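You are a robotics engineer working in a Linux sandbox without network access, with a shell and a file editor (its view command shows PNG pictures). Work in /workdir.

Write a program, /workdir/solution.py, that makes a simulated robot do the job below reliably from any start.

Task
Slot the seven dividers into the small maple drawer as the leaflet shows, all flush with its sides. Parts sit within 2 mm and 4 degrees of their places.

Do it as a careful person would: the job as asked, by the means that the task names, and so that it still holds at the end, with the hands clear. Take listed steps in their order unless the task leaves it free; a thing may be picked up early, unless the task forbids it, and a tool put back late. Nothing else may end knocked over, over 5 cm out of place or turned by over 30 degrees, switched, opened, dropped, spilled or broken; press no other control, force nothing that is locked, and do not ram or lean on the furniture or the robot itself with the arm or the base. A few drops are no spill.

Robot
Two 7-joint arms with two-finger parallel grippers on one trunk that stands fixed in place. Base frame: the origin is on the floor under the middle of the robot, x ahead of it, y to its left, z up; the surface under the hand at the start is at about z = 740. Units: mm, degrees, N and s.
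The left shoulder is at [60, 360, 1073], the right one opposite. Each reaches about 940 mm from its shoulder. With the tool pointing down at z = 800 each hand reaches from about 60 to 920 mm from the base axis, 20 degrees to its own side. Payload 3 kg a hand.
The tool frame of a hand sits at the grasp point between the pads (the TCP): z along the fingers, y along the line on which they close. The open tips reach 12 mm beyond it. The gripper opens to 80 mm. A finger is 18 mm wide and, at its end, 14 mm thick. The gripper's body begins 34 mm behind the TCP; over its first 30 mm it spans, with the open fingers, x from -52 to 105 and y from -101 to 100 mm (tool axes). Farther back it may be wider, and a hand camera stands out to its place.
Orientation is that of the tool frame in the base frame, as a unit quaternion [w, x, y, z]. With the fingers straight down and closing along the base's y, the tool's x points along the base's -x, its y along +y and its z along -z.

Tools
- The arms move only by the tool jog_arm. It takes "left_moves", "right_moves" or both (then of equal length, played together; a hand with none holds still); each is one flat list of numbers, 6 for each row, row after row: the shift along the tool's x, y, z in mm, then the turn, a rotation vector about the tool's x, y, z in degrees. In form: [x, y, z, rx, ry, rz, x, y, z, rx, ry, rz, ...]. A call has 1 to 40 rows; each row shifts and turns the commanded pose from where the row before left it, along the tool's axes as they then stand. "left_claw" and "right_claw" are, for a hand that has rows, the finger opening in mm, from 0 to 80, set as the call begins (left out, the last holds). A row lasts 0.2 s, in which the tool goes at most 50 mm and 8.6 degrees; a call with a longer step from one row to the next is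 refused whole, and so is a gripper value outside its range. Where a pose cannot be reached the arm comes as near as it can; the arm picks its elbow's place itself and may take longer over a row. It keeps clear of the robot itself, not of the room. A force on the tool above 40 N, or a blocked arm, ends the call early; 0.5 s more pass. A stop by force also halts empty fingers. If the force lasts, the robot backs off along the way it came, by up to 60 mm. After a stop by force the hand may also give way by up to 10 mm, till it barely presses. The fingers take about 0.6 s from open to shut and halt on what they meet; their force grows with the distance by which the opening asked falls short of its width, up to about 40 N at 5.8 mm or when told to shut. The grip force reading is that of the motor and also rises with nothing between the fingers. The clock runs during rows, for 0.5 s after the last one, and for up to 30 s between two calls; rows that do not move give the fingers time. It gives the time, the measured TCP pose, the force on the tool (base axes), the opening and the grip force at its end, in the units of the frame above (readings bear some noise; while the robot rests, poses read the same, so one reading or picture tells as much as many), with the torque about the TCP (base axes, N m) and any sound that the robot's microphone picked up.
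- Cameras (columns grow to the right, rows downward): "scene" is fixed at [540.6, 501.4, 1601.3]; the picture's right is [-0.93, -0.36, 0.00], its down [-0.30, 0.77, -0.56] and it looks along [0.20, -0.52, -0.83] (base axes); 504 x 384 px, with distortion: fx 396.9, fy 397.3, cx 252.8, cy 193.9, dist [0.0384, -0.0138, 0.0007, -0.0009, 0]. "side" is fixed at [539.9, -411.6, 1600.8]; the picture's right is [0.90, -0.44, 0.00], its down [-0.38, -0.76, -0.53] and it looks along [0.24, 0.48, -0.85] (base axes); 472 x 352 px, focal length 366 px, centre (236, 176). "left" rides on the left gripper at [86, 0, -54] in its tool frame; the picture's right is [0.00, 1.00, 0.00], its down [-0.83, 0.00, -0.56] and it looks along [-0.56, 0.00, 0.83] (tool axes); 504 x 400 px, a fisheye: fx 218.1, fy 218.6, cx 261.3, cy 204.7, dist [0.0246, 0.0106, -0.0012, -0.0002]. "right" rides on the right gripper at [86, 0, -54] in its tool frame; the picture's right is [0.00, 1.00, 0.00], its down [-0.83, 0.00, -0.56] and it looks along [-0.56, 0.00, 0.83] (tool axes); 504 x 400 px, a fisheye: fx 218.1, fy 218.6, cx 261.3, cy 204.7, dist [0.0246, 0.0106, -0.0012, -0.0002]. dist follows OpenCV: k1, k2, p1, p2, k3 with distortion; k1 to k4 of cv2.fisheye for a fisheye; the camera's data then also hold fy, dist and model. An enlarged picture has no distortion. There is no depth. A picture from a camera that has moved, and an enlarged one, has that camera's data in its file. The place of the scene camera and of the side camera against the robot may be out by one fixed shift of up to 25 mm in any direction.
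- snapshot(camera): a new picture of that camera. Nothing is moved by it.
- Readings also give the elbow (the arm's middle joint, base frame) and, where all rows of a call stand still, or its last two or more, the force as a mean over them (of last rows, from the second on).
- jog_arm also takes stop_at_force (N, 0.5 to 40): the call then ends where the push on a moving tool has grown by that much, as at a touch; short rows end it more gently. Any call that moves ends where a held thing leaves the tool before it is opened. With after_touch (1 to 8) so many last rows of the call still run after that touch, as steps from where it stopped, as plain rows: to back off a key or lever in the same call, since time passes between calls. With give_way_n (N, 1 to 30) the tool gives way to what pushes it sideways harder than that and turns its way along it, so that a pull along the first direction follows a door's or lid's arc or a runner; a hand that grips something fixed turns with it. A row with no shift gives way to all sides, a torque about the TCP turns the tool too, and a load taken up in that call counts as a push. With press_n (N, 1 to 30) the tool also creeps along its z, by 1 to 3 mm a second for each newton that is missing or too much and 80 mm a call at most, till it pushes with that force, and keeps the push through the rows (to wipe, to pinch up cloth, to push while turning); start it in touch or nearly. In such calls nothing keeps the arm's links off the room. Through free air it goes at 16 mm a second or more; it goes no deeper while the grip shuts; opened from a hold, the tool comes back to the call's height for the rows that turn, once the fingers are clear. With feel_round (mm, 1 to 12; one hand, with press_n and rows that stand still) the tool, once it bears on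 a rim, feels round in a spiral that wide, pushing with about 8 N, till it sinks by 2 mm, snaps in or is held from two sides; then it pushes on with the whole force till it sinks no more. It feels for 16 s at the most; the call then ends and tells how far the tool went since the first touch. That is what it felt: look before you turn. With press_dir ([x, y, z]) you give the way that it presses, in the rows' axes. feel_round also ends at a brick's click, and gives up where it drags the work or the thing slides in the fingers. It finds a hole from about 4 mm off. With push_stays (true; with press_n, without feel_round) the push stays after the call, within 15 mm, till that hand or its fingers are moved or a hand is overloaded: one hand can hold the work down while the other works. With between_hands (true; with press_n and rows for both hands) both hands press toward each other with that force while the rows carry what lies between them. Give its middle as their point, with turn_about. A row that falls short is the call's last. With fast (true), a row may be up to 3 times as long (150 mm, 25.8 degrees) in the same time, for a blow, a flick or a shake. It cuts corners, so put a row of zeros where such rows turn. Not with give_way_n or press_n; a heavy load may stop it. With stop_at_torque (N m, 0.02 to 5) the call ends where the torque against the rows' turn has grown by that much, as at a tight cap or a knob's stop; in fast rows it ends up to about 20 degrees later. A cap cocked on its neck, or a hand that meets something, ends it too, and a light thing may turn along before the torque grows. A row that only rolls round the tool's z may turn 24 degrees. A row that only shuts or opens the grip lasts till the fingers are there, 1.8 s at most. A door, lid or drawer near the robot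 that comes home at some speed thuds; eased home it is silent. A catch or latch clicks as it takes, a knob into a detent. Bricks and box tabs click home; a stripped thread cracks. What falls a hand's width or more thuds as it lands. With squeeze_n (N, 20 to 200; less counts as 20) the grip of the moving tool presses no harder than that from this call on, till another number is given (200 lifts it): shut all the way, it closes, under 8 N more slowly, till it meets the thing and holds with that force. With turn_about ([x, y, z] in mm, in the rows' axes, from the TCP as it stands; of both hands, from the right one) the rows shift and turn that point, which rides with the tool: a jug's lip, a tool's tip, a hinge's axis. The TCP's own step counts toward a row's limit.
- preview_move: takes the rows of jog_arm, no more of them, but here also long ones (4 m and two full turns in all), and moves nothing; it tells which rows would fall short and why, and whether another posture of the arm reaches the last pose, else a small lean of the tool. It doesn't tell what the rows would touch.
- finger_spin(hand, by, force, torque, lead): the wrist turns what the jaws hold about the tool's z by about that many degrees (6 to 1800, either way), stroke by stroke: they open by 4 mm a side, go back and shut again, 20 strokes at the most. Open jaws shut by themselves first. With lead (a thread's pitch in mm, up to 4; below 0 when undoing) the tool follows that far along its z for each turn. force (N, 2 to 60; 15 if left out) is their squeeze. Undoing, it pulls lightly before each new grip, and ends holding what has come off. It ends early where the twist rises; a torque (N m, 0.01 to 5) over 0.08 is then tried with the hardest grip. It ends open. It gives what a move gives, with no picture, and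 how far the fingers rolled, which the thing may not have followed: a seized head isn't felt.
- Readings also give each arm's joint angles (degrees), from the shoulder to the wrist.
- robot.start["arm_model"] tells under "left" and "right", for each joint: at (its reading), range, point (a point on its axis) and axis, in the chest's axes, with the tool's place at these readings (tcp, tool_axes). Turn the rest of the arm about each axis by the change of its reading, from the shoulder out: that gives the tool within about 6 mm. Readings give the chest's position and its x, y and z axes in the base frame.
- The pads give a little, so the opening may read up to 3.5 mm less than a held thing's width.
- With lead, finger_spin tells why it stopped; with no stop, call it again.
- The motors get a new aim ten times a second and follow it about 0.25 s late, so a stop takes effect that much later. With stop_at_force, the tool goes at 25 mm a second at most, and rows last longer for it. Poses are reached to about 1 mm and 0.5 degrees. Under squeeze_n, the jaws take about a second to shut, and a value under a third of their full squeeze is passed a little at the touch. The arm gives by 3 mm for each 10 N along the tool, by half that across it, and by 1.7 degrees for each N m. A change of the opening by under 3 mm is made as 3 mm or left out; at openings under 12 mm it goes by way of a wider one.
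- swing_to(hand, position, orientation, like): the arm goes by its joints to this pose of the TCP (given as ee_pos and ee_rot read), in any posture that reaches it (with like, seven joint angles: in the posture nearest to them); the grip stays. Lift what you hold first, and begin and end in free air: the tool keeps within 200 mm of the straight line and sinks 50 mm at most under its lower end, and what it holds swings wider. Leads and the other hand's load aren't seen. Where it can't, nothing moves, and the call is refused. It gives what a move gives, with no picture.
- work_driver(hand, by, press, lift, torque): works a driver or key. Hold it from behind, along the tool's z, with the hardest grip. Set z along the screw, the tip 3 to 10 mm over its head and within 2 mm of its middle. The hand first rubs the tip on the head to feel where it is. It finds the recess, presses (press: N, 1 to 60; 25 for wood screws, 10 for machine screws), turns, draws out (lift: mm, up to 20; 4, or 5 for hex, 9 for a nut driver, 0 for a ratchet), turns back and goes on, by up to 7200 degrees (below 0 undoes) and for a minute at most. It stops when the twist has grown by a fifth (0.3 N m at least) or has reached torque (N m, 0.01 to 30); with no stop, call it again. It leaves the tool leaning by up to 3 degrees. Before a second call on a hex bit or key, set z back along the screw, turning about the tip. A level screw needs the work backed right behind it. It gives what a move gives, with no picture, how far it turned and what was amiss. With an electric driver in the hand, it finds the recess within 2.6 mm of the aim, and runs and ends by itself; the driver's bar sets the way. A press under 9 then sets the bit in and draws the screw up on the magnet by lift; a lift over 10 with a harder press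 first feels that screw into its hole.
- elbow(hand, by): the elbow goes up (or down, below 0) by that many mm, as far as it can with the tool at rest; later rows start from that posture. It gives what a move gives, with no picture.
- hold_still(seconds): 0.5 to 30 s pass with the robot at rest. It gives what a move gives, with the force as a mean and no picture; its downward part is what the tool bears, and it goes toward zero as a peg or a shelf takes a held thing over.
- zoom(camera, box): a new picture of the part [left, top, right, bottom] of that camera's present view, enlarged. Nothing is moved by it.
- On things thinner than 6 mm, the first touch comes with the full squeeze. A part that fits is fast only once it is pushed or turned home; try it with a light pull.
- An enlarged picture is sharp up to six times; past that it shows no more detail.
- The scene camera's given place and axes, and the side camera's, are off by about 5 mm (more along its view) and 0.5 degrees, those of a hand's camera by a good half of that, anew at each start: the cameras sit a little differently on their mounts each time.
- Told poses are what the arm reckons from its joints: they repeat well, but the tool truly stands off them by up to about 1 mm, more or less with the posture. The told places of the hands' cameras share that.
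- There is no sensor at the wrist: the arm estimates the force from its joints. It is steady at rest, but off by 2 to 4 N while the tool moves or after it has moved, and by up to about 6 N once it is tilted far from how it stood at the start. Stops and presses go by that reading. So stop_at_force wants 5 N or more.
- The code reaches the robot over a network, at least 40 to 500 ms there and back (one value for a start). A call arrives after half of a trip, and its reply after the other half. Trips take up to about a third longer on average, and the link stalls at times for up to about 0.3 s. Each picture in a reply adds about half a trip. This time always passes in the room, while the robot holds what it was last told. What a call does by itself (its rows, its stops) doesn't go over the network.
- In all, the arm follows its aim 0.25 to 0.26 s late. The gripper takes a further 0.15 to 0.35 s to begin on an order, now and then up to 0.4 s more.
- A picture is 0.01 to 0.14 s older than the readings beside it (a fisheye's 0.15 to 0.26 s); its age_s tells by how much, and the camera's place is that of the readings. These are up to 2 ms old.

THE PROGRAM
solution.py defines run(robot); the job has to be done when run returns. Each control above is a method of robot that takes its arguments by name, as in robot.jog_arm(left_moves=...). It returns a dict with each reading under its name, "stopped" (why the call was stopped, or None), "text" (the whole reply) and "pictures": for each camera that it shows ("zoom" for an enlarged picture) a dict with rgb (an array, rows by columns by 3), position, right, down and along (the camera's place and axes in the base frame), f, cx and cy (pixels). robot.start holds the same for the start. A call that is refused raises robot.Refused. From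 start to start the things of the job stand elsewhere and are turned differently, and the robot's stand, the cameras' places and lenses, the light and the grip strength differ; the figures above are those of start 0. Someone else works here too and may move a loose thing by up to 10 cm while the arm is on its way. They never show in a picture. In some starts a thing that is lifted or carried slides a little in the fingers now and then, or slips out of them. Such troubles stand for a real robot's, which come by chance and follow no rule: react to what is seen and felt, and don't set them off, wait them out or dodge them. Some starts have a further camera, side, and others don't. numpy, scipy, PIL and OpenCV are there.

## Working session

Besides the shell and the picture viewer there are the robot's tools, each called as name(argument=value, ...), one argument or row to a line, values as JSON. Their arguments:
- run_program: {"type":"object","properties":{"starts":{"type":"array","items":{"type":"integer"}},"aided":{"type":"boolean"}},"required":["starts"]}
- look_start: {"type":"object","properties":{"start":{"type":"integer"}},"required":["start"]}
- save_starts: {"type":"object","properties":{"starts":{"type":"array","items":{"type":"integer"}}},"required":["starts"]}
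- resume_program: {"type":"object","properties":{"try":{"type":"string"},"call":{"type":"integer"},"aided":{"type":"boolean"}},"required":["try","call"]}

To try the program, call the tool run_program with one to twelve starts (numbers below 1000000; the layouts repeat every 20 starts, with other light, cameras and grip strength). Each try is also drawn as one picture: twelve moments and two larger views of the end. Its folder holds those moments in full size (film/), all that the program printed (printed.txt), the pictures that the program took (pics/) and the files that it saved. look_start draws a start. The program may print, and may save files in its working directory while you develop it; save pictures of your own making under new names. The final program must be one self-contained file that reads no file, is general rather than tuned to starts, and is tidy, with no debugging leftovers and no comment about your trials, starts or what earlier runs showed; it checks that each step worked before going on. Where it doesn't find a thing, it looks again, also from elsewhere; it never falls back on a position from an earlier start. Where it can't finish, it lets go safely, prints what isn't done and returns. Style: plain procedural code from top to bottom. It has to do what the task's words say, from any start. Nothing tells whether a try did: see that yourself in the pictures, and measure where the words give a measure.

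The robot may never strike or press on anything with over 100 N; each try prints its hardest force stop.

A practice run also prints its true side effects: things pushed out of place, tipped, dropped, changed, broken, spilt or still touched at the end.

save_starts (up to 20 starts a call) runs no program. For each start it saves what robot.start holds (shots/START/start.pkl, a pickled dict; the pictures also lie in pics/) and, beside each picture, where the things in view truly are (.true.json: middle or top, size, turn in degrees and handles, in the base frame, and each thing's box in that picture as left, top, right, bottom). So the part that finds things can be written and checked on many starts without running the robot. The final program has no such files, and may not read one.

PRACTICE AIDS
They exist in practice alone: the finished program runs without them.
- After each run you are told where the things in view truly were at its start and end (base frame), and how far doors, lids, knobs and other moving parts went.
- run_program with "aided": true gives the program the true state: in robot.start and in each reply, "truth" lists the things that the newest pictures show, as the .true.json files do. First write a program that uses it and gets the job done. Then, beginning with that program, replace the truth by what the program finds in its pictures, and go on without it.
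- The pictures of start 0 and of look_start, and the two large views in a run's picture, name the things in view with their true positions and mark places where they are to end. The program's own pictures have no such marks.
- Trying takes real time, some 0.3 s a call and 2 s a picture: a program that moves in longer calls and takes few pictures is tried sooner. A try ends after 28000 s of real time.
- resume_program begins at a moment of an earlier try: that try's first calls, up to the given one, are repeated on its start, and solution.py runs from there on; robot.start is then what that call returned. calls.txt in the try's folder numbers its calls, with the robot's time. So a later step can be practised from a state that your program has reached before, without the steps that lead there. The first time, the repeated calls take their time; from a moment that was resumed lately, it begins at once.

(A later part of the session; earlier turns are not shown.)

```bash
    return np.linalg.norm(job["pulled"]) < 45
E
cat > src/f_work.py <<'E'


# ---------------------------------------------------------------- taking and slotting a divider

GRIP_DEPTH, TILT = 6.0, 7.0


def refill(thing, parts):
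    thing.update(holder(thing["kind"], parts, thing["pose"]))


def holding(job, hand):
    return 6 < reading(job, hand, "grip_width") < 12


def hand_turns(job, step):
    """Half turns (0 or 180) of the hand against the divider and of the divider against its seat."""
    hand, (kind, rack_seat) = step["hand"], step["part"]
    ends = step["board"]["pose"] @ seat_pose(rack_seat), job["drawer"]["pose"] @ seat_pose(step["seat"])

    def cost(turns):
        poses = ends[0] @ level((0, 0, 0), turns[0]), ends[1] @ level((0, 0, 0), sum(turns))
        return sum(10 * max(0, abs(wrist_turn(hand, pose @ DOWN)) - 140) + abs(wrist_turn(hand, pose @ DOWN))
                   + max(0, abs(heading(pose)) - 110) for pose in poses)

    return min(itertools.product((0, 180), (0,) if kind == "long" else (0, 180)), key=cost)


def grasp_pose(hand, pose, turn):
    """The middle of the top edge, or a little nearer where the arm is at its limit."""
    pose = upright(pose)
    nearer = np.clip(stretch(hand, pose[:3, 3]) - 775, 0, 14) * np.sign(pose[:2, 0] @ (SHOULDER[hand] - pose[:2, 3]))
    return pose @ level((nearer, 0, -GRIP_DEPTH), turn) @ DOWN


def take(job, step, turn):
    """Lift the step's divider out of its board. Returns it, or None."""
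    hand, board, (kind, seat) = step["hand"], step["board"], step["part"]
    above = raised(grasp_pose(hand, board["pose"] @ seat_pose(seat), turn), 58)
    travel(job, hand, above, claw=36)
    view = take_view(job, hand)
    if not recognise(job, view, board):
        look_for(job, hand, board)
        return None
    part = divider(kind, board["pose"] @ seat_pose(seat))
    if np.linalg.norm(raised(grasp_pose(hand, part["pose"], turn), 58)[:3, 3] - above[:3, 3]) > 12:
        return None
    rest = [other for other in board["parts"] if other != step["part"]]
    ends = carry(upright(view["tool"] @ DOWN), [[-min(HALF_LENGTH[kind], 100), 0, -52], [HALF_LENGTH[kind], 0, -52]])
    fit([view, close_up(job, view, ends, 12)], [part, holder("board", rest, board["pose"]), job["drawer"]], [STANDING], FINE)
    if part["match"] < 0.5:
        look_for(job, hand, board)
        return None
    grasp = grasp_pose(hand, part["pose"], turn)
    move(job, hand, raised(grasp, 28))
    if not move(job, hand, grasp, grasp, step=5, stop_at_force=10):
        set_grip(job, hand, 0)
    if not holding(job, hand):
        set_grip(job, hand, 30)
        travel(job, hand, above)
        return None
    sits = inverse(tool_pose(job, hand) @ DOWN) @ part["pose"]
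    pitch = twist(sits @ level((0, 0, 0), -turn))[4]
    part["grip"] = frame((sits[0, 3], 0, sits[2, 3]), (0, pitch, 0)) @ level((0, 0, 0), turn)
    move(job, hand, raised(grasp, 22), step=6)
    refill(board, rest)
    return part


def held_at(part, place, along, across, heights):
    """The tool pose that puts the two lower corners across (mm) beside their grooves and at heights over the rim."""
    half = HALF_LENGTH[part["kind"]]
    yaw, pitch = np.degrees(np.array([across[1] - across[0], heights[0] - heights[1]]) / (2 * half))
    corner = place @ level((along - half, across[0], heights[0]), yaw) @ frame(turn=(0, pitch, 0))
    return corner @ frame((half, 0, HEIGHT)) @ inverse(part["grip"]) @ DOWN


def check_held(job, hand, part, closely=False):
    """Look at the held divider and the drawer. Returns the heights of its lower corners over the rim, or None."""
    view = take_view(job, hand)
    views = [view]
    if closely:
        views.append(close_up(job, view, carry(view["tool"], [[-15, 0, -6], [58, 0, -6]]), 14))
    if not (holding(job, hand) and find_in_hand(views, part) and recognise(job, view, job["drawer"], held=[part])):
        return None
    half = HALF_LENGTH[part["kind"]]
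    return carry(inverse(job["drawer"]["pose"]) @ part["pose"], [[-half, 0, -HEIGHT], [half, 0, -HEIGHT]])[:, 2]


def sway(width, start, end):
    """Sideways offsets and heights with which a corner feels along the rim for its groove and sinks into it."""
    rows = np.arange(1, 33)
    aside = np.interp(rows, [0, 1.5, 4.5, 9, 15, 21, 25.5, 28.5, 30], [0, 0.5, -0.5, 1, -1, 1, -0.5, 0.5, 0])
    return zip(rows, width * aside, np.interp(rows, [0, 6, 22, 30], [start, -1.6, -3, end]))


def enter(job, hand, part, seat, effort):
    """Bring first one end and then the other into its groove. Returns the corners' heights, or None."""
    width = (1.8 if part["kind"] == "short" else 2.5) + 0.7 * effort
    place = job["drawer"]["pose"] @ seat
    clear = 1.0 + 0.4 * effort
    poses = way_between(hand, job["aim"][hand], held_at(part, place, clear, (0, 0), (2, 2 + TILT)), 5)
    poses += [held_at(part, place, np.interp(row, [22, 28], [clear, 0.4]), (y, y), (z, z + TILT))
              for row, y, z in sway(width, 0.5, -5)]
    jog(job, hand, poses, stop_at_force=18)
    heights = check_held(job, hand, part)
    if heights is None or heights[0] > -2.5:
        return None
    place = job["drawer"]["pose"] @ seat
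    push = -0.5 - 0.5 * effort
    poses = [held_at(part, place, push, (0, 0), (-5.5, 2))]
    poses += [held_at(part, place, np.interp(row, [22, 26], [push, 0]), (0, y), (-5.5, z))
              for row, y, z in sway(width, 2, -6)]
    jog(job, hand, poses, stop_at_force=18)
    heights = check_held(job, hand, part)
    return None if heights is None or heights.max() > -3 else heights


def lower(job, hand, part, seat, heights):
    """Slide an entered divider down to the floor, wiggling it where the slots meet or it sticks. True if it is down."""
    for effort in range(5):
        place, depth = job["drawer"]["pose"] @ seat, -heights.mean()
        at_lap = part["kind"] in ("long", "cross down") and depth < LAP_DEPTH + 2
        start = max(depth - 2, 5) if effort else depth
        catch = LAP_DEPTH - 1 if at_lap and (depth > LAP_DEPTH - 3 or not effort) else start
        spots = [(0, 0, 0, d) for d in np.linspace(start, catch, int(abs(catch - start) / 4) + 2)]
        if at_lap or effort:
            for turns in np.arange(1, 25) / 8:
                size, angle = (0.9 + 0.3 * effort) * min(1, 3 * turns, 9 - 3 * turns), 2 * np.pi * turns
                spots.append((size * np.cos(angle), size * np.sin(angle * 7 / 6), size * np.sin(angle * 5 / 6),
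                              min(catch + 2.5 * turns ** 0.6, HEIGHT + 1)))
        spots += [(0, 0, 0, d) for d in np.arange(spots[-1][3] + 1.5, HEIGHT + 1, 2.5)] + [(0, 0, 0, HEIGHT + 2)] * 3
        jog(job, hand, [held_at(part, place, x, (a, b), (-d, -d)) for x, a, b, d in spots], stop_at_force=14 + 3 * effort)
        heights = check_held(job, hand, part)
        if heights is None or heights.max() > -2:
            return False
        if heights.max() < 1.1 - HEIGHT:
            return True
    return False


def slot_in(job, hand, part, seat):
    """Carry a held divider to its seat and slide it home. True if it is down."""
    drawer, effort = job["drawer"], 0
    for _ in range(8):
        hover = held_at(part, upright(drawer["pose"]) @ seat, 1, (0, 0), (28, 28 + TILT))
        if stretch(hand, hover[:3, 3]) > ARM_REACH:
            other = HANDS[1 - HANDS.index(hand)]
            draw_near(job, other, pull_needed(hand, hover[:3, 3], pull_direction(job)) + 10)
            take_turn(job, hand)
            continue
        travel(job, hand, hover)
        if check_held(job, hand, part, closely=True) is None:
            if not (holding(job, hand) and look_for(job, hand, drawer, part)):
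                return False
            continue
        if np.linalg.norm(held_at(part, drawer["pose"] @ seat, 1, (0, 0), (28, 28 + TILT))[:3, 3] - hover[:3, 3]) > 8:
            continue
        heights = enter(job, hand, part, seat, min(effort, 3))
        if heights is not None and lower(job, hand, part, seat, heights):
            return True
        effort += 1
        here = job["aim"][hand]
        move(job, hand, raised(here, max(0, hover[2, 3] - here[2, 3])), step=5)
    return False


def let_go(job, hand):
    set_grip(job, hand, 24)
    travel(job, hand, raised(job["aim"][hand], 70))


def run(robot):
    job = {"robot": robot, "reply": robot.start, "table": 740.0, "working": "right", "pulled": np.zeros(3), "holders": []}
    job["aim"] = {hand: tool_pose(job, hand) for hand in HANDS}
    job["mount"] = {hand: inverse(job["aim"][hand]) @ camera_pose(robot.start["pictures"][hand]) for hand in HANDS}
    job["lens"], job["boards"] = dict(job["mount"]), []
    for hand in HANDS:
        take_turn(job, hand)
        job["drawer"] = calibrate(job, hand)
        if job["drawer"] is None:
            print("Not done: the drawer was not found.")
            return
        x, y, z = job["drawer"]["pose"][:3, 3]
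        job["table"] = z - RIM_OVER_TABLE
        parts = [(kind, (along, across, 0)) for kind, along, across in RACKS[hand]]
        job["boards"].append(holder("board", parts, level((x, y + 270 * SIDE[hand], job["table"] + RACK_OVER_TABLE))))
        job["holders"] = [job["drawer"]] + job["boards"]
        if not look_for(job, hand, job["boards"][-1]):
            print(f"Not done: the {hand} board of dividers was not found.")
            return
    for _ in range(20):
        steps = plan(job)
        if not steps:
            break
        step, hand = steps[0], steps[0]["hand"]
        if step["pull"] > 15:
            draw_near(job, nearer_hand(job), max(later["pull"] for later in steps) + 5)
            continue
        take_turn(job, hand)
        turns = hand_turns(job, step)
        part = take(job, step, turns[0])
        if part is None:
            continue
        if not slot_in(job, hand, part, seat_pose(step["seat"]) @ level((0, 0, 0), turns[1])):
            print("Not done:", part["kind"])
            return
        let_go(job, hand)
        refill(job["drawer"], job["drawer"]["parts"] + [(part["kind"], step["seat"])])
        recognise(job, take_view(job, hand), job["drawer"])
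    push_back(job)
    park(job, job["working"])
E
cat > src/dev.py <<'E'


# ---- development only
import pickle as _pk, time as _time
np.set_printoptions(precision=2, suppress=True, linewidth=200)
_count = [0]; _J = [None]
_take_view = take_view
def take_view(job, hand, box=None):
    v = _take_view(job, hand, box); _count[0] += 1; _J[0] = job
    _pk.dump({k: x for k, x in v.items() if k != 'smooth'}, open(f"v{_count[0]:03d}.pkl", "wb"))
    return v
def _p(pose): return twist(upright(pose))[[0, 1, 2, 5]]
_calls = [0]
_jog = jog
def jog(job, hand, poses, claw=None, **o):
    r = _jog(job, hand, poses, claw, **o)
    if r: print(f"   !! t={job['reply']['t']} {hand} {r[:150]} F {reading(job,hand,'contact_force')} w {reading(job,hand,'grip_width')} at {reading(job,hand,'ee_pos')}")
    return r
_travel = travel
def travel(job, hand, goal, claw=None):
    r = _travel(job, hand, goal, claw)
    if not r: print('   !! travel short', hand, _p(goal @ DOWN), twist(inverse(goal) @ tool_pose(job, hand)), round(stretch(hand, goal[:3, 3])))
    return r
_best_fit = best_fit; _last = {}
def best_fit(view, thing, poses, others, spread):
    r = _best_fit(view, thing, poses, others, spread); _last.update(r, n=len(poses))
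    if spread is LOOSE: print(f"   v{_count[0]} sight {r['match']:.2f}/{r['seen']} {_p(r['pose'])}")
    return r
_recognise = recognise
def recognise(job, view, thing, radius=130, held=()):
    old = thing['pose']; r = _recognise(job, view, thing, radius, held); d = twist(inverse(upright(old)) @ upright(_last['pose']))
    _last['text'] = f"{thing['kind']} {_last['match']:.2f}/{_last['seen']}{' searched' if _last['n']>1 else ''} d {d[[0,1,2,5]]}"
    if not held or not r or abs(d).max() > 4: print(f"   v{_count[0]} t={job['reply']['t']} {view['hand']} {'' if r else '!! NOT '}seen {_last['text']} at {_p(_last['pose'])}{' !! MOVED' if abs(d).max()>8 else ''}")
    return r
_calibrate = calibrate
def calibrate(job, hand):
    r = _calibrate(job, hand)
    print('calibrate', hand, twist(inverse(job['mount'][hand]) @ job['lens'][hand]), r and (_p(r['pose']), round(r['match'], 2)))
    return r
_fit = fit; _fits = []
def fit(views, things, spreads, reaches, shifts=()):
    r = _fit(views, things, spreads, reaches, shifts); _fits.append(things[0]); del _fits[:-40]
    if spreads[0] is STANDING: print(f"   v{_count[0]} standing {things[0]['kind']} {things[0]['match']:.2f}/{things[0]['seen']} {r[0]}")
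    return r
_find_in_hand = find_in_hand
def find_in_hand(views, part):
    g = part['grip']; r = _find_in_hand(views, part); b = max([t for t in _fits if t['kind'] == part['kind']][-35:], key=lambda t: t['score'])
    t = twist(part['grip'] @ level((0, 0, 0), 180 * (part['grip'][0, 0] < 0)))
    part['text'] = f"grip {t[[0,1,2,4,5]]} m {b['match']:.2f} s {b['score']:.2f}{' !! SLID' if np.linalg.norm((part['grip']-g)[:3,3])>1 else ''}"
    return r
_seat = [None]
_check_held = check_held
def check_held(job, hand, part, closely=False):
    r = _check_held(job, hand, part, closely); place = job['drawer']['pose'] @ _seat[0]; L = HALF_LENGTH[part['kind']]
    e = carry(inverse(place) @ part['pose'], [[-L, 0, -55], [L, 0, -55]])
    print(f"   v{_count[0]} t={job['reply']['t']} {'!! FAIL ' if r is None else ''}x {e[:,0].mean():.1f} y {e[:,1].round(1)} z {e[:,2].round(1)} F {(place[:3,:3].T@reading(job,hand,'contact_force')).round(1)} | {part.get('text')} | {_last.get('text')} | miss {twist(inverse(job['aim'][hand])@tool_pose(job,hand)).round(1)}")
    return r
_slot_in = slot_in
def slot_in(job, hand, part, seat):
    _seat[0] = seat
    return _slot_in(job, hand, part, seat)
_take = take
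def take(job, step, turn):
    print(f"== t={job['reply']['t']} {step['hand']} {step['part']} -> {step['seat']} turn {turn} pull {step['pull']} cpu {_time.process_time():.0f}")
    r = _take(job, step, turn)
    print('   taken' if r else '   !! not taken', reading(job, step['hand'], 'grip_width'), reading(job, step['hand'], 'grip_force'), r and twist(r['grip']))
    return r
_shove = shove
def shove(job, hand, contact, claw, shift):
    print('== shove', hand, contact, shift); r = _shove(job, hand, contact, claw, shift); print('   shoved', r, job['pulled'], _p(job['drawer']['pose']))
    return r
E
cat > build.sh <<'E'
#!/bin/sh
cd /workdir; cat src/[a-z]_*.py > tmp/final.py
if [ "$1" = final ]; then cp tmp/final.py solution.py; else cat tmp/final.py src/dev.py $1 > solution.py; fi
python -c "import ast;ast.parse(open('solution.py').read())" && wc -l solution.py
E
chmod +x build.sh; ./build.sh
python - <<'E'
s=open('/workdir/off.py').read()
s=s.replace("for _f in ('a_geometry','b_vision','c_motion'): exec(open(f'/workdir/src/{_f}.py').read())","import glob\nfor _f in sorted(glob.glob('/workdir/src/[a-z]_*.py')): exec(open(_f).read())")
s=s.replace("v.pop('smooth',None); return v","v['smooth']=cv2.GaussianBlur(v['rgb'].astype(np.float32),(0,0),0.6); return v")
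s=s.replace("SHAPES[t['kind']]['points']","t['shape']['points']")
open('/workdir/off.py','w').write(s)
E
cat > t_plan.py <<'E'
from off import *
from truth import truth
for s in range(20):
    c,a,dv,th=truth(s); job={'drawer':holder('drawer',[],level((*c,804),np.degrees(a)))}
    b=[t for t in th if 'board' in t['name']]
    if len(b)<2: continue
    job['boards']=[holder('board',[(k,(x,y,0)) for k,x,y in RACKS[h]],level((*t['centre'][:2],801),t['yaw']+90)) for h,t in zip(HANDS,b)]
    st=plan(job); w=pull_direction(job)
    print(s,round(np.degrees(np.arctan2(-w[1],-w[0]))-np.degrees(a)),[(x['hand'][0],x['pull'],round(stretch(x['hand'],(x['board']['pose']@seat_pose(x['part'][1]))[:3,3])),hand_turns(job,x)) for x in st])
v=load('runs/006_start19',14); z=load('runs/006_start19',16)
part=divider('cross up',np.eye(4)); part['grip']=frame((-.5,-.4,5.6)); t=time.time(); print(find_in_hand([v,z],part),twist(part['grip']),time.time()-t)
E
python t_plan.py
```

```text
968 solution.py
0 0 [('l', 125, 733, (0, 180)), ('l', 55, 730, (0, 0)), ('r', 90, 750, (0, 0)), ('r', 60, 764, (0, 0)), ('l', 40, 672, (0, 180)), ('r', 75, 798, (0, 0)), ('r', 200, 680, (0, 0))]
1 0 [('l', 0, 548, (0, 180)), ('l', 0, 539, (0, 0)), ('r', 0, 537, (0, 0)), ('r', 0, 544, (0, 0)), ('l', 0, 476, (0, 180)), ('r', 0, 595, (0, 0)), ('r', 0, 475, (0, 0))]
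2 0 [('l', 40, 666, (0, 180)), ('l', 0, 651, (0, 0)), ('r', 0, 629, (0, 0)), ('r', 0, 640, (0, 0)), ('l', 0, 582, (0, 180)), ('r', 0, 683, (0, 0)), ('r', 45, 563, (0, 0))]
4 0 [('l', 0, 536, (0, 180)), ('l', 0, 534, (0, 0)), ('r', 0, 585, (0, 0)), ('l', 0, 689, (0, 180)), ('l', 0, 711, (0, 180)), ('r', 0, 616, (0, 0)), ('l', 0, 478, (0, 0))]
5 0 [('l', 15, 641, (0, 180)), ('l', 0, 636, (0, 0)), ('r', 0, 646, (0, 0)), ('r', 0, 664, (0, 0)), ('l', 0, 575, (0, 180)), ('r', 0, 691, (0, 0)), ('r', 110, 574, (0, 0))]
6 0 [('l', 40, 669, (0, 180)), ('l', 0, 667, (0, 0)), ('r', 55, 712, (0, 0)), ('r', 40, 729, (0, 0)), ('l', 0, 610, (0, 180)), ('r', 30, 758, (0, 0)), ('r', 175, 640, (0, 0))]
7 0 [('l', 0, 635, (0, 180)), ('l', 0, 637, (0, 0)), ('r', 55, 682, (0, 0)), ('l', 0, 765, (0, 180)), ('l', 0, 779, (0, 180)), ('r', 20, 718, (0, 0)), ('l', 0, 585, (0, 0))]
8 90 [('l', 105, 762, (0, 0)), ('r', 40, 723, (180, 0)), ('l', 20, 749, (0, 0)), ('r', 15, 729, (0, 0)), ('r', 75, 661, (0, 0)), ('l', 0, 681, (0, 0)), ('r', 0, 781, (0, 180))]
9 0 [('l', 15, 640, (0, 180)), ('l', 0, 634, (0, 0)), ('r', 0, 648, (0, 0)), ('r', 0, 661, (0, 0)), ('l', 0, 573, (0, 180)), ('r', 0, 700, (0, 0)), ('r', 95, 581, (0, 0))]
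10 0 [('l', 70, 685, (0, 180)), ('l', 5, 675, (0, 0)), ('r', 55, 687, (0, 0)), ('r', 35, 703, (0, 0)), ('l', 0, 609, (0, 180)), ('r', 35, 735, (0, 0)), ('r', 170, 616, (0, 0))]
11 0 [('l', 15, 631, (0, 180)), ('l', 0, 621, (0, 0)), ('r', 0, 651, (0, 0)), ('r', 0, 666, (0, 0)), ('l', 0, 556, (0, 180)), ('r', 0, 701, (0, 0)), ('r', 90, 582, (0, 0))]
12 -180 [('l', 0, 638, (0, 0)), ('r', 0, 664, (0, 0)), ('l', 0, 631, (0, 0)), ('r', 40, 682, (0, 180)), ('r', 0, 592, (0, 180)), ('l', 0, 569, (0, 0)), ('r', 0, 709, (0, 180))]
13 0 [('l', 0, 571, (0, 180)), ('l', 0, 570, (0, 0)), ('r', 0, 608, (0, 0)), ('l', 0, 737, (0, 180)), ('l', 0, 765, (0, 180)), ('r', 0, 648, (0, 0)), ('l', 0, 515, (0, 0))]
14 0 [('l', 120, 739, (0, 180)), ('l', 50, 734, (0, 0)), ('r', 80, 749, (0, 0)), ('r', 50, 762, (0, 0)), ('l', 30, 672, (0, 180)), ('r', 65, 800, (0, 0)), ('r', 190, 681, (0, 0))]
15 0 [('l', 0, 523, (0, 180)), ('l', 0, 525, (0, 0)), ('r', 0, 565, (0, 0)), ('r', 0, 587, (0, 0)), ('l', 0, 745, (0, 180)), ('r', 0, 607, (0, 0)), ('l', 0, 473, (0, 0))]
16 0 [('l', 0, 535, (0, 180)), ('l', 0, 538, (0, 0)), ('r', 0, 587, (0, 0)), ('l', 0, 675, (0, 180)), ('l', 0, 707, (0, 180)), ('r', 0, 623, (0, 0)), ('l', 0, 488, (0, 0))]
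17 0 [('l', 45, 667, (0, 180)), ('l', 0, 665, (0, 0)), ('r', 55, 712, (0, 0)), ('r', 40, 729, (0, 0)), ('l', 0, 608, (0, 180)), ('r', 30, 758, (0, 0)), ('r', 180, 640, (0, 0))]
18 0 [('l', 0, 537, (0, 180)), ('l', 0, 535, (0, 0)), ('r', 0, 556, (0, 0)), ('l', 0, 695, (0, 180)), ('l', 0, 740, (0, 180)), ('r', 0, 600, (0, 0)), ('l', 0, 479, (0, 0))]
19 0 [('l', 0, 535, (0, 180)), ('l', 0, 528, (0, 0)), ('r', 0, 543, (0, 0)), ('r', 0, 556, (0, 0)), ('l', 0, 467, (0, 180)), ('r', 0, 596, (0, 0)), ('r', 0, 477, (0, 0))]
True [-0.64 -0.46  5.6   0.   -0.27 -0.11] 1.067774772644043
```

```bash
cd /workdir && ls && cat build.sh && cat src/a_geometry.py src/b_vision.py src/c_motion.py
```

```text
build.sh
fitdiv.py
fitgeo.py
geo.py
lib0.py
mont.py
off.py
old
pics
reach.py
runs
shots
solution.py
src
start0
t_after.py
t_board.py
t_cal.py
t_detect.py
t_obs.py
t_plan.py
t_tex.py
tmp
truth.py
vm.py
#!/bin/sh
cd /workdir; cat src/[a-z]_*.py > tmp/final.py
if [ "$1" = final ]; then cp tmp/final.py solution.py; else cat tmp/final.py src/dev.py $1 > solution.py; fi
python -c "import ast;ast.parse(open('solution.py').read())" && wc -l solution.py
import itertools

import cv2
import numpy as np
from scipy.optimize import least_squares
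from scipy.spatial.transform import Rotation

HANDS = ("left", "right")
HEIGHT = 55.0
LONG_Y, CROSS_X, LAP_DEPTH = 45.0, 51.0, 27.0
HALF_LENGTH = {"cross up": 117.5, "cross down": 117.5, "long": 123.5, "short": 35.25}
RIM_OVER_TABLE, RACK_OVER_TABLE = 64.0, 61.0


# ---------------------------------------------------------------- frames

def frame(shift=(0, 0, 0), turn=(0, 0, 0)):
    pose = np.eye(4)
    pose[:3, :3] = Rotation.from_rotvec(turn, degrees=True).as_matrix()
    pose[:3, 3] = shift
    return pose


def level(shift, yaw=0.0):
    return frame(shift, (0, 0, yaw))


def twist(pose):
    return np.r_[pose[:3, 3], Rotation.from_matrix(pose[:3, :3]).as_rotvec(degrees=True)]


def inverse(pose):
    return np.linalg.inv(pose)


def carry(pose, points):
    return np.asarray(points, float) @ pose[:3, :3].T + pose[:3, 3]


def heading(pose):
    return float(np.degrees(np.arctan2(pose[1, 0], pose[0, 0])))


def upright(pose):
    return level(pose[:3, 3], heading(pose))


def raised(pose, by):
    return frame((0, 0, by)) @ pose


def wrap(angle):
    return (angle + 180.0) % 360.0 - 180.0


DOWN = frame(turn=(0, 180, 0))


# ---------------------------------------------------------------- shapes

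def solid(add, cut=()):
    """A shape made of boxes less boxes: points along its edges, their directions, and its boxes."""
    add, cut = (np.array(b, float).reshape(-1, 3, 2) for b in (add, cut))
    grid = [np.unique(np.concatenate([add, cut])[:, k]) for k in range(3)]
    cells = np.stack(np.meshgrid(*[(g[1:] + g[:-1]) / 2 for g in grid], indexing="ij"), -1)[..., None, :]
    inside = [((cells > b[:, :, 0]) & (cells < b[:, :, 1])).all(-1).any(-1) for b in (add, cut)]
    full = inside[0] & ~inside[1]
    points, ways, convex = [], [], []
    for k in range(3):
        a, b = (k + 1) % 3, (k + 2) % 3
        q = np.pad(full, 1).transpose(a, b, k).astype(int)
        four = q[1:, 1:], q[:-1, 1:], q[1:, :-1], q[:-1, :-1]
        crease = sum(c << n for n, c in enumerate(four)) * (sum(four) % 2)
        for i, j in zip(*np.nonzero(crease.any(-1))):
            breaks = np.nonzero(np.diff(crease[i, j]))[0]
            for first, last in zip(breaks[:-1], breaks[1:]):
                length = grid[k][last] - grid[k][first]
                if crease[i, j, first + 1] and length > 2.5:
                    count = max(1, int(length / (2.6 if length < 20 else 5.0)))
                    along = np.zeros((count, 3))
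                    along[:, a], along[:, b] = grid[a][i], grid[b][j]
                    along[:, k] = np.linspace(grid[k][first], grid[k][last], count + 2)[1:-1]
                    points += list(along)
                    ways += [np.eye(3)[k]] * count
                    convex += [sum(four)[i, j, first + 1] == 1] * count
    boxes = []
    for corner in np.argwhere(full):
        if full[tuple(corner)]:
            span = [slice(c, c + 1) for c in corner]
            for k in (2, 1, 0):
                while span[k].stop < full.shape[k]:
                    wider = span[:k] + [slice(span[k].start, span[k].stop + 1)] + span[k + 1:]
                    if not full[tuple(wider)].all():
                        break
                    span = wider
            full[tuple(span)] = False
            boxes.append([[g[s.start], g[s.stop]] for g, s in zip(grid, span)])
    return {"points": np.array(points), "ways": np.array(ways), "convex": np.array(convex), "boxes": np.array(boxes)}


def drawer_shape():
    """Origin in the middle of the rim, x toward the back."""
    deep, gap = [-HEIGHT, 0], 4.85
    add = [[[-132, 132], [-126, 126], [-RIM_OVER_TABLE, 0]],
           [[-151.3, -132], [-139.3, 139.3], [-RIM_OVER_TABLE, 18.2]],
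           [[-175, -136], [-40, 40], [18.2, 20]]]
    cut = [[[-120, 120], [-114, 114], deep], [[0, 124], [-gap, gap], deep]]
    cut += [[[x - gap, x + gap], [-118, 118], deep] for x in (-CROSS_X, 0, CROSS_X)]
    cut += [[[-124, 124], [y - gap, y + gap], deep] for y in (-LONG_Y, LONG_Y)]
    return solid(add, cut)


def divider_shape(kind):
    """Origin in the middle of the top edge, x along it; a long one has its upper slot toward -x."""
    half, deep, gap = HALF_LENGTH[kind], [-HEIGHT, 0], 4.85
    upper, lower = [-28, 0], [-HEIGHT, 28 - HEIGHT]
    slots = {"cross up": [(-LONG_Y, upper), (LONG_Y, upper)], "cross down": [(-LONG_Y, lower), (LONG_Y, lower)],
             "long": [(-CROSS_X, upper), (CROSS_X, lower)], "short": []}[kind]
    cut = [[[x - gap, x + gap], [-4.5, 4.5], z] for x, z in slots]
    if slots:
        cut += [[[-gap, gap], y, deep] for y in ([-4.5, -1.5], [1.5, 4.5])]
    return solid([[[-half, half], [-4.5, 4.5], deep]], cut)


def gripper_boxes(opening, whole):
    h = opening / 2
    fingers = [[[-11, 11], [h, h + 17], [-13, 14]], [[-13, 13], [h + 1, h + 30], [-45, -10]]]
    mirrored = [[x, [-y[1], -y[0]], z] for x, y, z in fingers]
    body = [[[-30, 22], [-105, 105], [-110, -34]]]
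    if whole:
        body += [[[60, 108], [-22, 22], [-90, -32]], [[-60, 108], [-60, 60], [-320, -70]]]
    return np.array(fingers + mirrored + body, float)


SHAPES = {kind: divider_shape(kind) for kind in HALF_LENGTH}
SHAPES["drawer"] = drawer_shape()
SHAPES["board"] = solid([[[-137.5, 137.5], [-82.5, 82.5], [-RACK_OVER_TABLE, 22 - RACK_OVER_TABLE]]])

# What stands on each board (kind, x, y), and the leaflet's steps with their seats in the drawer (x, y, yaw).
RACKS = {"left": [("cross up", 0, -55), ("long", 0, 0), ("short", -60, 55)],
         "right": [("cross down", 0, 55), ("long", 0, 0), ("short", -60, -55), ("short", 60, -55)]}
LEAFLET = [("cross up", [(CROSS_X, 0, 90)]),
           ("long", [(0, LONG_Y, 0), (0, -LONG_Y, 0)]),
           ("cross down", [(-CROSS_X, 0, 90)]),
           ("short", [(0, 82.25, 90), (0, -82.25, 90), (88.25, 0, 0)])]


def seat_pose(seat):
    return level((seat[0], seat[1], 0), seat[2])


def holder(kind, parts, pose):
    """A drawer or a board as one rigid thing with the dividers in it, each given as (kind, seat)."""
    pieces = []
    for name, seat in [(kind, (0, 0, 0))] + parts:
        shape, at = SHAPES[name], seat_pose(seat)
        pieces.append((carry(at, shape["points"]), shape["ways"] @ at[:3, :3].T, shape["convex"],
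                       np.sort(carry(at, shape["boxes"].transpose(0, 2, 1)), axis=1).transpose(0, 2, 1)))
    shape = dict(zip(("points", "ways", "convex", "boxes"), map(np.concatenate, zip(*pieces))))
    return {"kind": kind, "parts": parts, "pose": pose, "shape": shape}


def divider(kind, pose):
    return {"kind": kind, "pose": pose, "shape": SHAPES[kind]}

# ---------------------------------------------------------------- seeing

def camera_pose(picture):
    pose = np.eye(4)
    pose[:3, :3] = Rotation.from_matrix(np.c_[picture["right"], picture["down"], picture["along"]]).as_matrix()
    pose[:3, 3] = picture["position"]
    return pose


def project(picture, points):
    """Pixels of points given in the camera's axes."""
    x, y, z = points[..., 0], points[..., 1], points[..., 2]
    if picture.get("model") == "fisheye":
        k, r = picture["dist"], np.hypot(x, y) + 1e-9
        angle = np.arctan2(r, z)
        scale = angle * np.polyval([k[3], k[2], k[1], k[0], 1], angle ** 2) / r
        scale = np.where(angle < 1.08, scale, 1e3)
    else:
        scale = 1 / np.maximum(z, 1e-3)
    return np.stack([picture["cx"] + picture["f"] * x * scale,
                     picture["cy"] + picture.get("fy", picture["f"]) * y * scale], -1)


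def hidden(points, eye, boxes):
    ray = eye - points
    ray = np.where(abs(ray) < 1e-9, 1e-9, ray)[:, None]
    a = (boxes[None, :, :, 0] + 0.1 - points[:, None]) / ray
    b = (boxes[None, :, :, 1] - 0.1 - points[:, None]) / ray
    enter, leave = np.minimum(a, b).max(-1), np.maximum(a, b).min(-1)
    return ((leave > np.maximum(enter, 0)) & (enter < 1)).any(-1)


def in_sight(view, points, things):
    """Which points (base frame) lie in the picture with nothing known before them."""
    pixels = project(view, carry(inverse(view["eye"]), points))
    rows, columns = view["rgb"].shape[:2]
    seen = (pixels > 5).all(1) & (pixels < [columns - 6, rows - 6]).all(1)
    screens = view["grippers"] + [(t["pose"], t["shape"]["boxes"]) for t in things]
    for pose, boxes in screens:
        back = inverse(pose)
        seen[seen] = ~hidden(carry(back, points[seen]), carry(back, view["eye"][:3, 3]), boxes)
    return seen


def nearest_edges(view, pixels, normals, reach):
    """For each pixel the offset of the best straight edge along its normal, and that edge's contrast."""
    steps = np.arange(-np.ceil(reach.max()) - 1, np.ceil(reach.max()) + 1.1, 0.5)
    tangents = normals[:, ::-1] * [1, -1]
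    spots = (pixels[:, None, None] + steps[:, None, None] * normals[:, None, None]
             + np.linspace(-3, 3, 5)[:, None] * tangents[:, None, None]).astype(np.float32)
    flat = spots.reshape(len(pixels), -1, 2)
    profile = cv2.remap(view["smooth"], flat[..., 0], flat[..., 1], cv2.INTER_CUBIC).reshape(*spots.shape[:3], 3)
    rise = profile[:, 2:] - profile[:, :-2]
    slope = np.linalg.norm(rise.mean(2), axis=-1)
    evenness = slope ** 2 / ((rise ** 2).sum(-1).mean(-1) + 1e-6)
    steps, middle = steps[2:-2], slope[:, 1:-1]
    peak = (middle >= slope[:, 2:]) & (middle > slope[:, :-2]) & (abs(steps) <= reach[:, None])
    strength = middle * peak * evenness[:, 1:-1] ** 2
    best = (np.sqrt(strength) * np.exp(-0.5 * (steps / reach[:, None]) ** 2)).argmax(1)
    rows = np.arange(len(pixels))
    a, b, c = slope[rows, best], slope[rows, best + 1], slope[rows, best + 2]
    offset = steps[best] + np.clip(0.25 * (a - c) / np.minimum(a - 2 * b + c, -1e-6), -0.25, 0.25)
    return offset, strength[rows, best] / (profile[rows, best + 2].mean((-1, -2)) + 25)


def motion_jacobian(points):
    """How points move with a small shift (mm) and turn (degrees) of their frame."""
    turn = np.cross(np.eye(3)[None], points[:, None]).transpose(0, 2, 1) * np.pi / 180
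    return np.concatenate([np.broadcast_to(np.eye(3), turn.shape), turn], -1)


def edge_equations(view, thing, chosen, reach_mm):
    """Offsets (px) from the thing's drawn edges to those in the picture, and how thing and camera change them."""
    shape = thing["shape"]
    points = shape["points"][chosen]
    into = inverse(view["eye"]) @ thing["pose"]
    local = carry(into, points)
    pixels = project(view, local)
    lens = np.stack([project(view, local + 0.01 * e) - pixels for e in np.eye(3)], -1) * 100
    tangents = np.einsum("nij,nj->ni", lens, shape["ways"][chosen] @ into[:3, :3].T)
    normals = tangents[:, ::-1] * [-1, 1] / (np.linalg.norm(tangents, axis=1, keepdims=True) + 1e-9)
    gain = np.einsum("ni,nij->nj", normals, lens)
    scale = np.linalg.norm(gain, axis=1)
    reach = np.clip(reach_mm * scale, 1.5, 25)
    offset, contrast = nearest_edges(view, pixels, normals, reach)
    by_thing = np.einsum("nj,njk->nk", gain @ into[:3, :3], motion_jacobian(points))
    by_camera = -np.einsum("nj,njk->nk", gain, motion_jacobian(local))
    noise = np.hypot(0.25, 0.12 * scale) * np.where(shape["convex"][chosen], 1, 2)
    width = np.maximum(1.5 * noise, reach / 3.5)
    weight = np.clip(contrast / 0.12, 0, 1) ** 2 / (1 + (offset / width) ** 2) ** 2 / noise ** 2
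    found = (contrast > 0.04) & (abs(offset) < reach / 2)
    return offset, weight, by_thing, by_camera, (found.sum(), (found / (1 + (offset / noise) ** 2)).sum(), len(found))


def fit(views, things, spreads, reaches, shifts=()):
    """Move things until their edges lie on those in the views.

    spreads holds, for the first things, six standard deviations each; the others only block the sight.
    shifts holds pairs (views, spread) of cameras that may move together.
    Each moved thing gets "seen", the number of its edge points in sight, "match", the share of them
    that were found, and "score", which also counts how exactly they lie.
    """
    count = len(spreads)
    spread = np.concatenate([np.array(s, float) for s in spreads] + [np.array(s, float) for _, s in shifts])
    total = np.zeros(len(spread))
    for step, reach_mm in enumerate(reaches):
        if step % 3 == 0:
            sights = [(view, n, np.nonzero(in_sight(view, carry(t["pose"], t["shape"]["points"]), things))[0])
                      for view in views for n, t in enumerate(things[:count])]
        normal, pull = np.diag(spread ** -2), -total * spread ** -2
        tally = np.zeros((count, 3))
        for view, n, chosen in sights:
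            if len(chosen):
                offset, weight, by_thing, by_camera, found = edge_equations(view, things[n], chosen, reach_mm)
                rows = np.zeros((len(chosen), len(spread)))
                rows[:, 6 * n:6 * n + 6] = by_thing
                for m, (group, _) in enumerate(shifts, count):
                    if any(view is v for v in group):
                        rows[:, 6 * m:6 * m + 6] = by_camera
                normal += 0.25 * rows.T @ (rows * weight[:, None])
                pull += 0.25 * rows.T @ (offset * weight)
                tally[n] += found
        change = np.linalg.solve(normal, pull)
        total += change
        moves = [frame(c[:3], c[3:]) for c in change.reshape(-1, 6)]
        for thing, move in zip(things[:count], moves):
            thing["pose"] = thing["pose"] @ move
        for (group, _), move in zip(shifts, moves[count:]):
            for view in group:
                view["eye"] = view["eye"] @ move
    for thing, (found, exact, seen) in zip(things, tally):
        thing.update(match=found / max(seen, 1), score=exact / max(seen, 1), seen=int(seen))
    return total.reshape(-1, 6)


def edge_map(view, middle, radius, z, cell):
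    """The edges on a level plane as seen from above, each as a vector of twice its angle."""
    span = np.arange(-int(radius / cell), int(radius / cell) + 1) * cell
    spots = np.stack(np.meshgrid(middle[0] + span, middle[1] + span, [z], indexing="ij"), -1)[:, :, 0]
    pixels = project(view, carry(inverse(view["eye"]), spots)).astype(np.float32)
    rows, columns = view["rgb"].shape[:2]
    valid = ((pixels > 3).all(-1) & (pixels < [columns - 4, rows - 4]).all(-1)).astype(np.uint8)
    valid = cv2.erode(valid, np.ones((5, 5), np.uint8))
    flat = cv2.remap(np.log(view["smooth"].mean(2) + 20), pixels[..., 0], pixels[..., 1], cv2.INTER_LINEAR)
    gx, gy = cv2.Sobel(flat, cv2.CV_32F, 0, 1) / 8, cv2.Sobel(flat, cv2.CV_32F, 1, 0) / 8
    power = gx * gx + gy * gy + 0.05 ** 2
    return (np.dstack([gx * gx - gy * gy, 2 * gx * gy]) * (valid / power)[..., None]).astype(np.float32)


def candidates(view, shape, middle, radius, yaws, cell, how_many):
    """The level poses near middle at which the shape's upper edges best cover those in the view."""
    flat = shape["ways"][:, 2] == 0
    layers = [(z, flat & (shape["points"][:, 2] == z)) for z in (0, 18.2, 22 - RACK_OVER_TABLE)]
    half = int(np.linalg.norm(shape["points"][:, :2], axis=1).max() / cell) + 2
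    maps = [(edge_map(view, middle, (int(radius / cell) + half + 0.5) * cell, middle[2] + z, cell), on)
            for z, on in layers if on.any()]
    found = []
    for yaw in yaws:
        turn, score = level((0, 0, 0), yaw), 0
        for edges, on in maps:
            spots, ways = carry(turn, shape["points"][on])[:, :2] / cell + half, carry(turn, shape["ways"][on])
            doubled = np.c_[ways[:, 1] ** 2 - ways[:, 0] ** 2, -2 * ways[:, 0] * ways[:, 1]]
            pattern = np.zeros((2 * half + 1, 2 * half + 1, 2), np.float32)
            for corner in itertools.product((0, 1), repeat=2):
                near = np.floor(spots).astype(int) + corner
                np.add.at(pattern, tuple(near.T), doubled * (1 - abs(spots - near)).prod(1, keepdims=True))
            score = score + cv2.matchTemplate(edges, pattern, cv2.TM_CCORR)
        peaks = np.argwhere(score >= cv2.dilate(score, np.ones((5, 5), np.uint8)))
        for peak in peaks[np.argsort(-score[tuple(peaks.T)])[:how_many]]:
            found.append((score[tuple(peak)], *(middle[:2] + (peak - len(score) // 2) * cell), yaw))
    best = []
    for score, x, y, yaw in sorted(found, reverse=True):
        if len(best) < how_many and all(np.hypot(x - a, y - b) > 6 or abs(wrap(yaw - c)) > 5 for a, b, c in best):
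            best.append((x, y, yaw))
    return [level((x, y, middle[2]), yaw) for x, y, yaw in best]


# ---------------------------------------------------------------- the arms and their cameras

SHOULDER = {"left": np.array([60.0, 360.0]), "right": np.array([60.0, -360.0])}
SIDE = {"left": 1, "right": -1}
TRAVEL_HEIGHT = 170.0


def reading(job, hand, name):
    return np.array(job["reply"][f"{hand}_{name}"], float)


def tool_pose(job, hand):
    pose = np.eye(4)
    pose[:3, :3] = Rotation.from_quat(np.roll(reading(job, hand, "ee_rot"), -1)).as_matrix()
    pose[:3, 3] = reading(job, hand, "ee_pos")
    return pose


def stretch(hand, spot):
    return float(np.linalg.norm(np.asarray(spot)[:2] - SHOULDER[hand]))


def within_reach(hand, spot, limit):
    spot = np.array(spot, float)
    spot[:2] = SHOULDER[hand] + (spot[:2] - SHOULDER[hand]) * min(1, limit / stretch(hand, spot))
    return spot


def bearing(hand, pose):
    x, y = pose[:2, 3] - SHOULDER[hand]
    return float(np.degrees(np.arctan2(y, x)))


def wrist_turn(hand, pose):
    """How far the wrist is turned from the middle of its range with the tool hanging at this pose."""
    return wrap(heading(pose @ DOWN) - bearing(hand, pose) + 45 * SIDE[hand])


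def way_between(hand, start, goal, step):
    """Poses along a straight line that turn the wrist the way its range allows."""
    yaw = wrist_turn(hand, goal) - wrist_turn(hand, start) + bearing(hand, goal) - bearing(hand, start)
    rest = twist(inverse(level((0, 0, 0), yaw) @ start) @ goal)[3:]
    shift = goal[:3, 3] - start[:3, 3]
    need = max(np.linalg.norm(shift) / step, (abs(yaw) + np.linalg.norm(rest)) / 8.0)
    pace = np.ones(max(1, int(np.ceil(need))))
    if need > 2:
        pace = np.r_[0.5, pace[1:], 0.5]
    poses = []
    for share in np.cumsum(pace) / pace.sum():
        poses.append(level((0, 0, 0), share * yaw) @ start @ frame(turn=share * rest))
        poses[-1][:3, 3] = start[:3, 3] + share * shift
    return poses


def jog(job, hand, poses, claw=None, **options):
    """Play one row for each pose, keeping track of the commanded pose. Returns why it was stopped, or None."""
    if claw is not None:
        options[f"{hand}_claw"] = float(claw)
    for first in range(0, len(poses), 40):
        aim, rows = job["aim"][hand], []
        for pose in poses[first:first + 40]:
            row = np.round(twist(inverse(aim) @ pose), 1)
            aim = aim @ frame(row[:3], row[3:])
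            rows += row.tolist()
        job["reply"] = job["robot"].jog_arm(**{f"{hand}_moves": rows}, **options)
        job["aim"][hand] = tool_pose(job, hand) if job["reply"]["stopped"] else aim
        if job["reply"]["stopped"]:
            break
    return job["reply"]["stopped"]


def move(job, hand, *goals, step=40.0, **options):
    """Straight lines through the goals, with a short rest at each."""
    poses = []
    for start, goal in zip([job["aim"][hand], *goals], goals):
        poses += way_between(hand, start, goal, step) + [goal]
    return jog(job, hand, poses, **options)


def set_grip(job, hand, opening):
    jog(job, hand, [job["aim"][hand]], claw=opening)
    jog(job, hand, [job["aim"][hand]] * 2)


def travel(job, hand, goal, claw=None):
    """Up, across and down to a pose in free air. True if the tool got there."""
    here, top = job["aim"][hand], job["table"] + TRAVEL_HEIGHT
    far = np.linalg.norm(goal[:2, 3] - here[:2, 3]) > 25 or abs(wrap(heading(goal) - heading(here))) > 10
    corners = [raised(pose, top - pose[2, 3]) for pose in (here, goal) if far and pose[2, 3] < top - 1]
    stopped = move(job, hand, *corners, goal, goal, claw=claw)
    miss = twist(inverse(job["aim"][hand]) @ tool_pose(job, hand))
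    there = not stopped and abs(miss[:3]).max() < 2 and abs(miss[3:]).max() < 1
    miss *= 0.2 if there else 1
    job["aim"][hand] = job["aim"][hand] @ frame(miss[:3], miss[3:])
    return there


def park(job, hand):
    travel(job, hand, level((430, 470 * SIDE[hand], job["table"] + 270)) @ DOWN)


def take_turn(job, hand):
    """Get the other hand out of the way."""
    if job["working"] not in (None, hand):
        park(job, job["working"])
    job["working"] = hand


def take_view(job, hand, box=None):
    """A picture of a hand's camera, or an enlarged part of it, with the true place of its eye."""
    if box is None:
        reply = job["robot"].snapshot(camera=hand)
    else:
        reply = job["robot"].zoom(camera=hand, box=[int(round(v)) for v in box])
    job["reply"] = {**job["reply"], **reply}
    view = dict(reply["pictures"][hand if box is None else "zoom"])
    tool = camera_pose(view) @ inverse(job["mount"][hand])
    tool[:3, 3] = reading(job, hand, "ee_pos")
    view.update(hand=hand, tool=tool, eye=tool @ job["lens"][hand],
                smooth=cv2.GaussianBlur(view["rgb"].astype(np.float32), (0, 0), 0.6),
                grippers=[(tool_pose(job, h), gripper_boxes(reading(job, h, "grip_width"), h != hand)) for h in HANDS])
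    return view


def close_up(job, view, spots, margin):
    """An enlarged picture of the part of a view that holds the given spots."""
    pixels = project(view, carry(inverse(view["eye"]), spots))
    size = np.array(view["rgb"].shape[1::-1])
    pixels = np.clip(pixels, 0, size)
    half = min(np.ptp(pixels, axis=0).max() / 2 + margin, 130)
    middle = np.clip((pixels.min(0) + pixels.max(0)) / 2, half, size - half)
    return take_view(job, view["hand"], np.r_[middle - half, middle + half])
```

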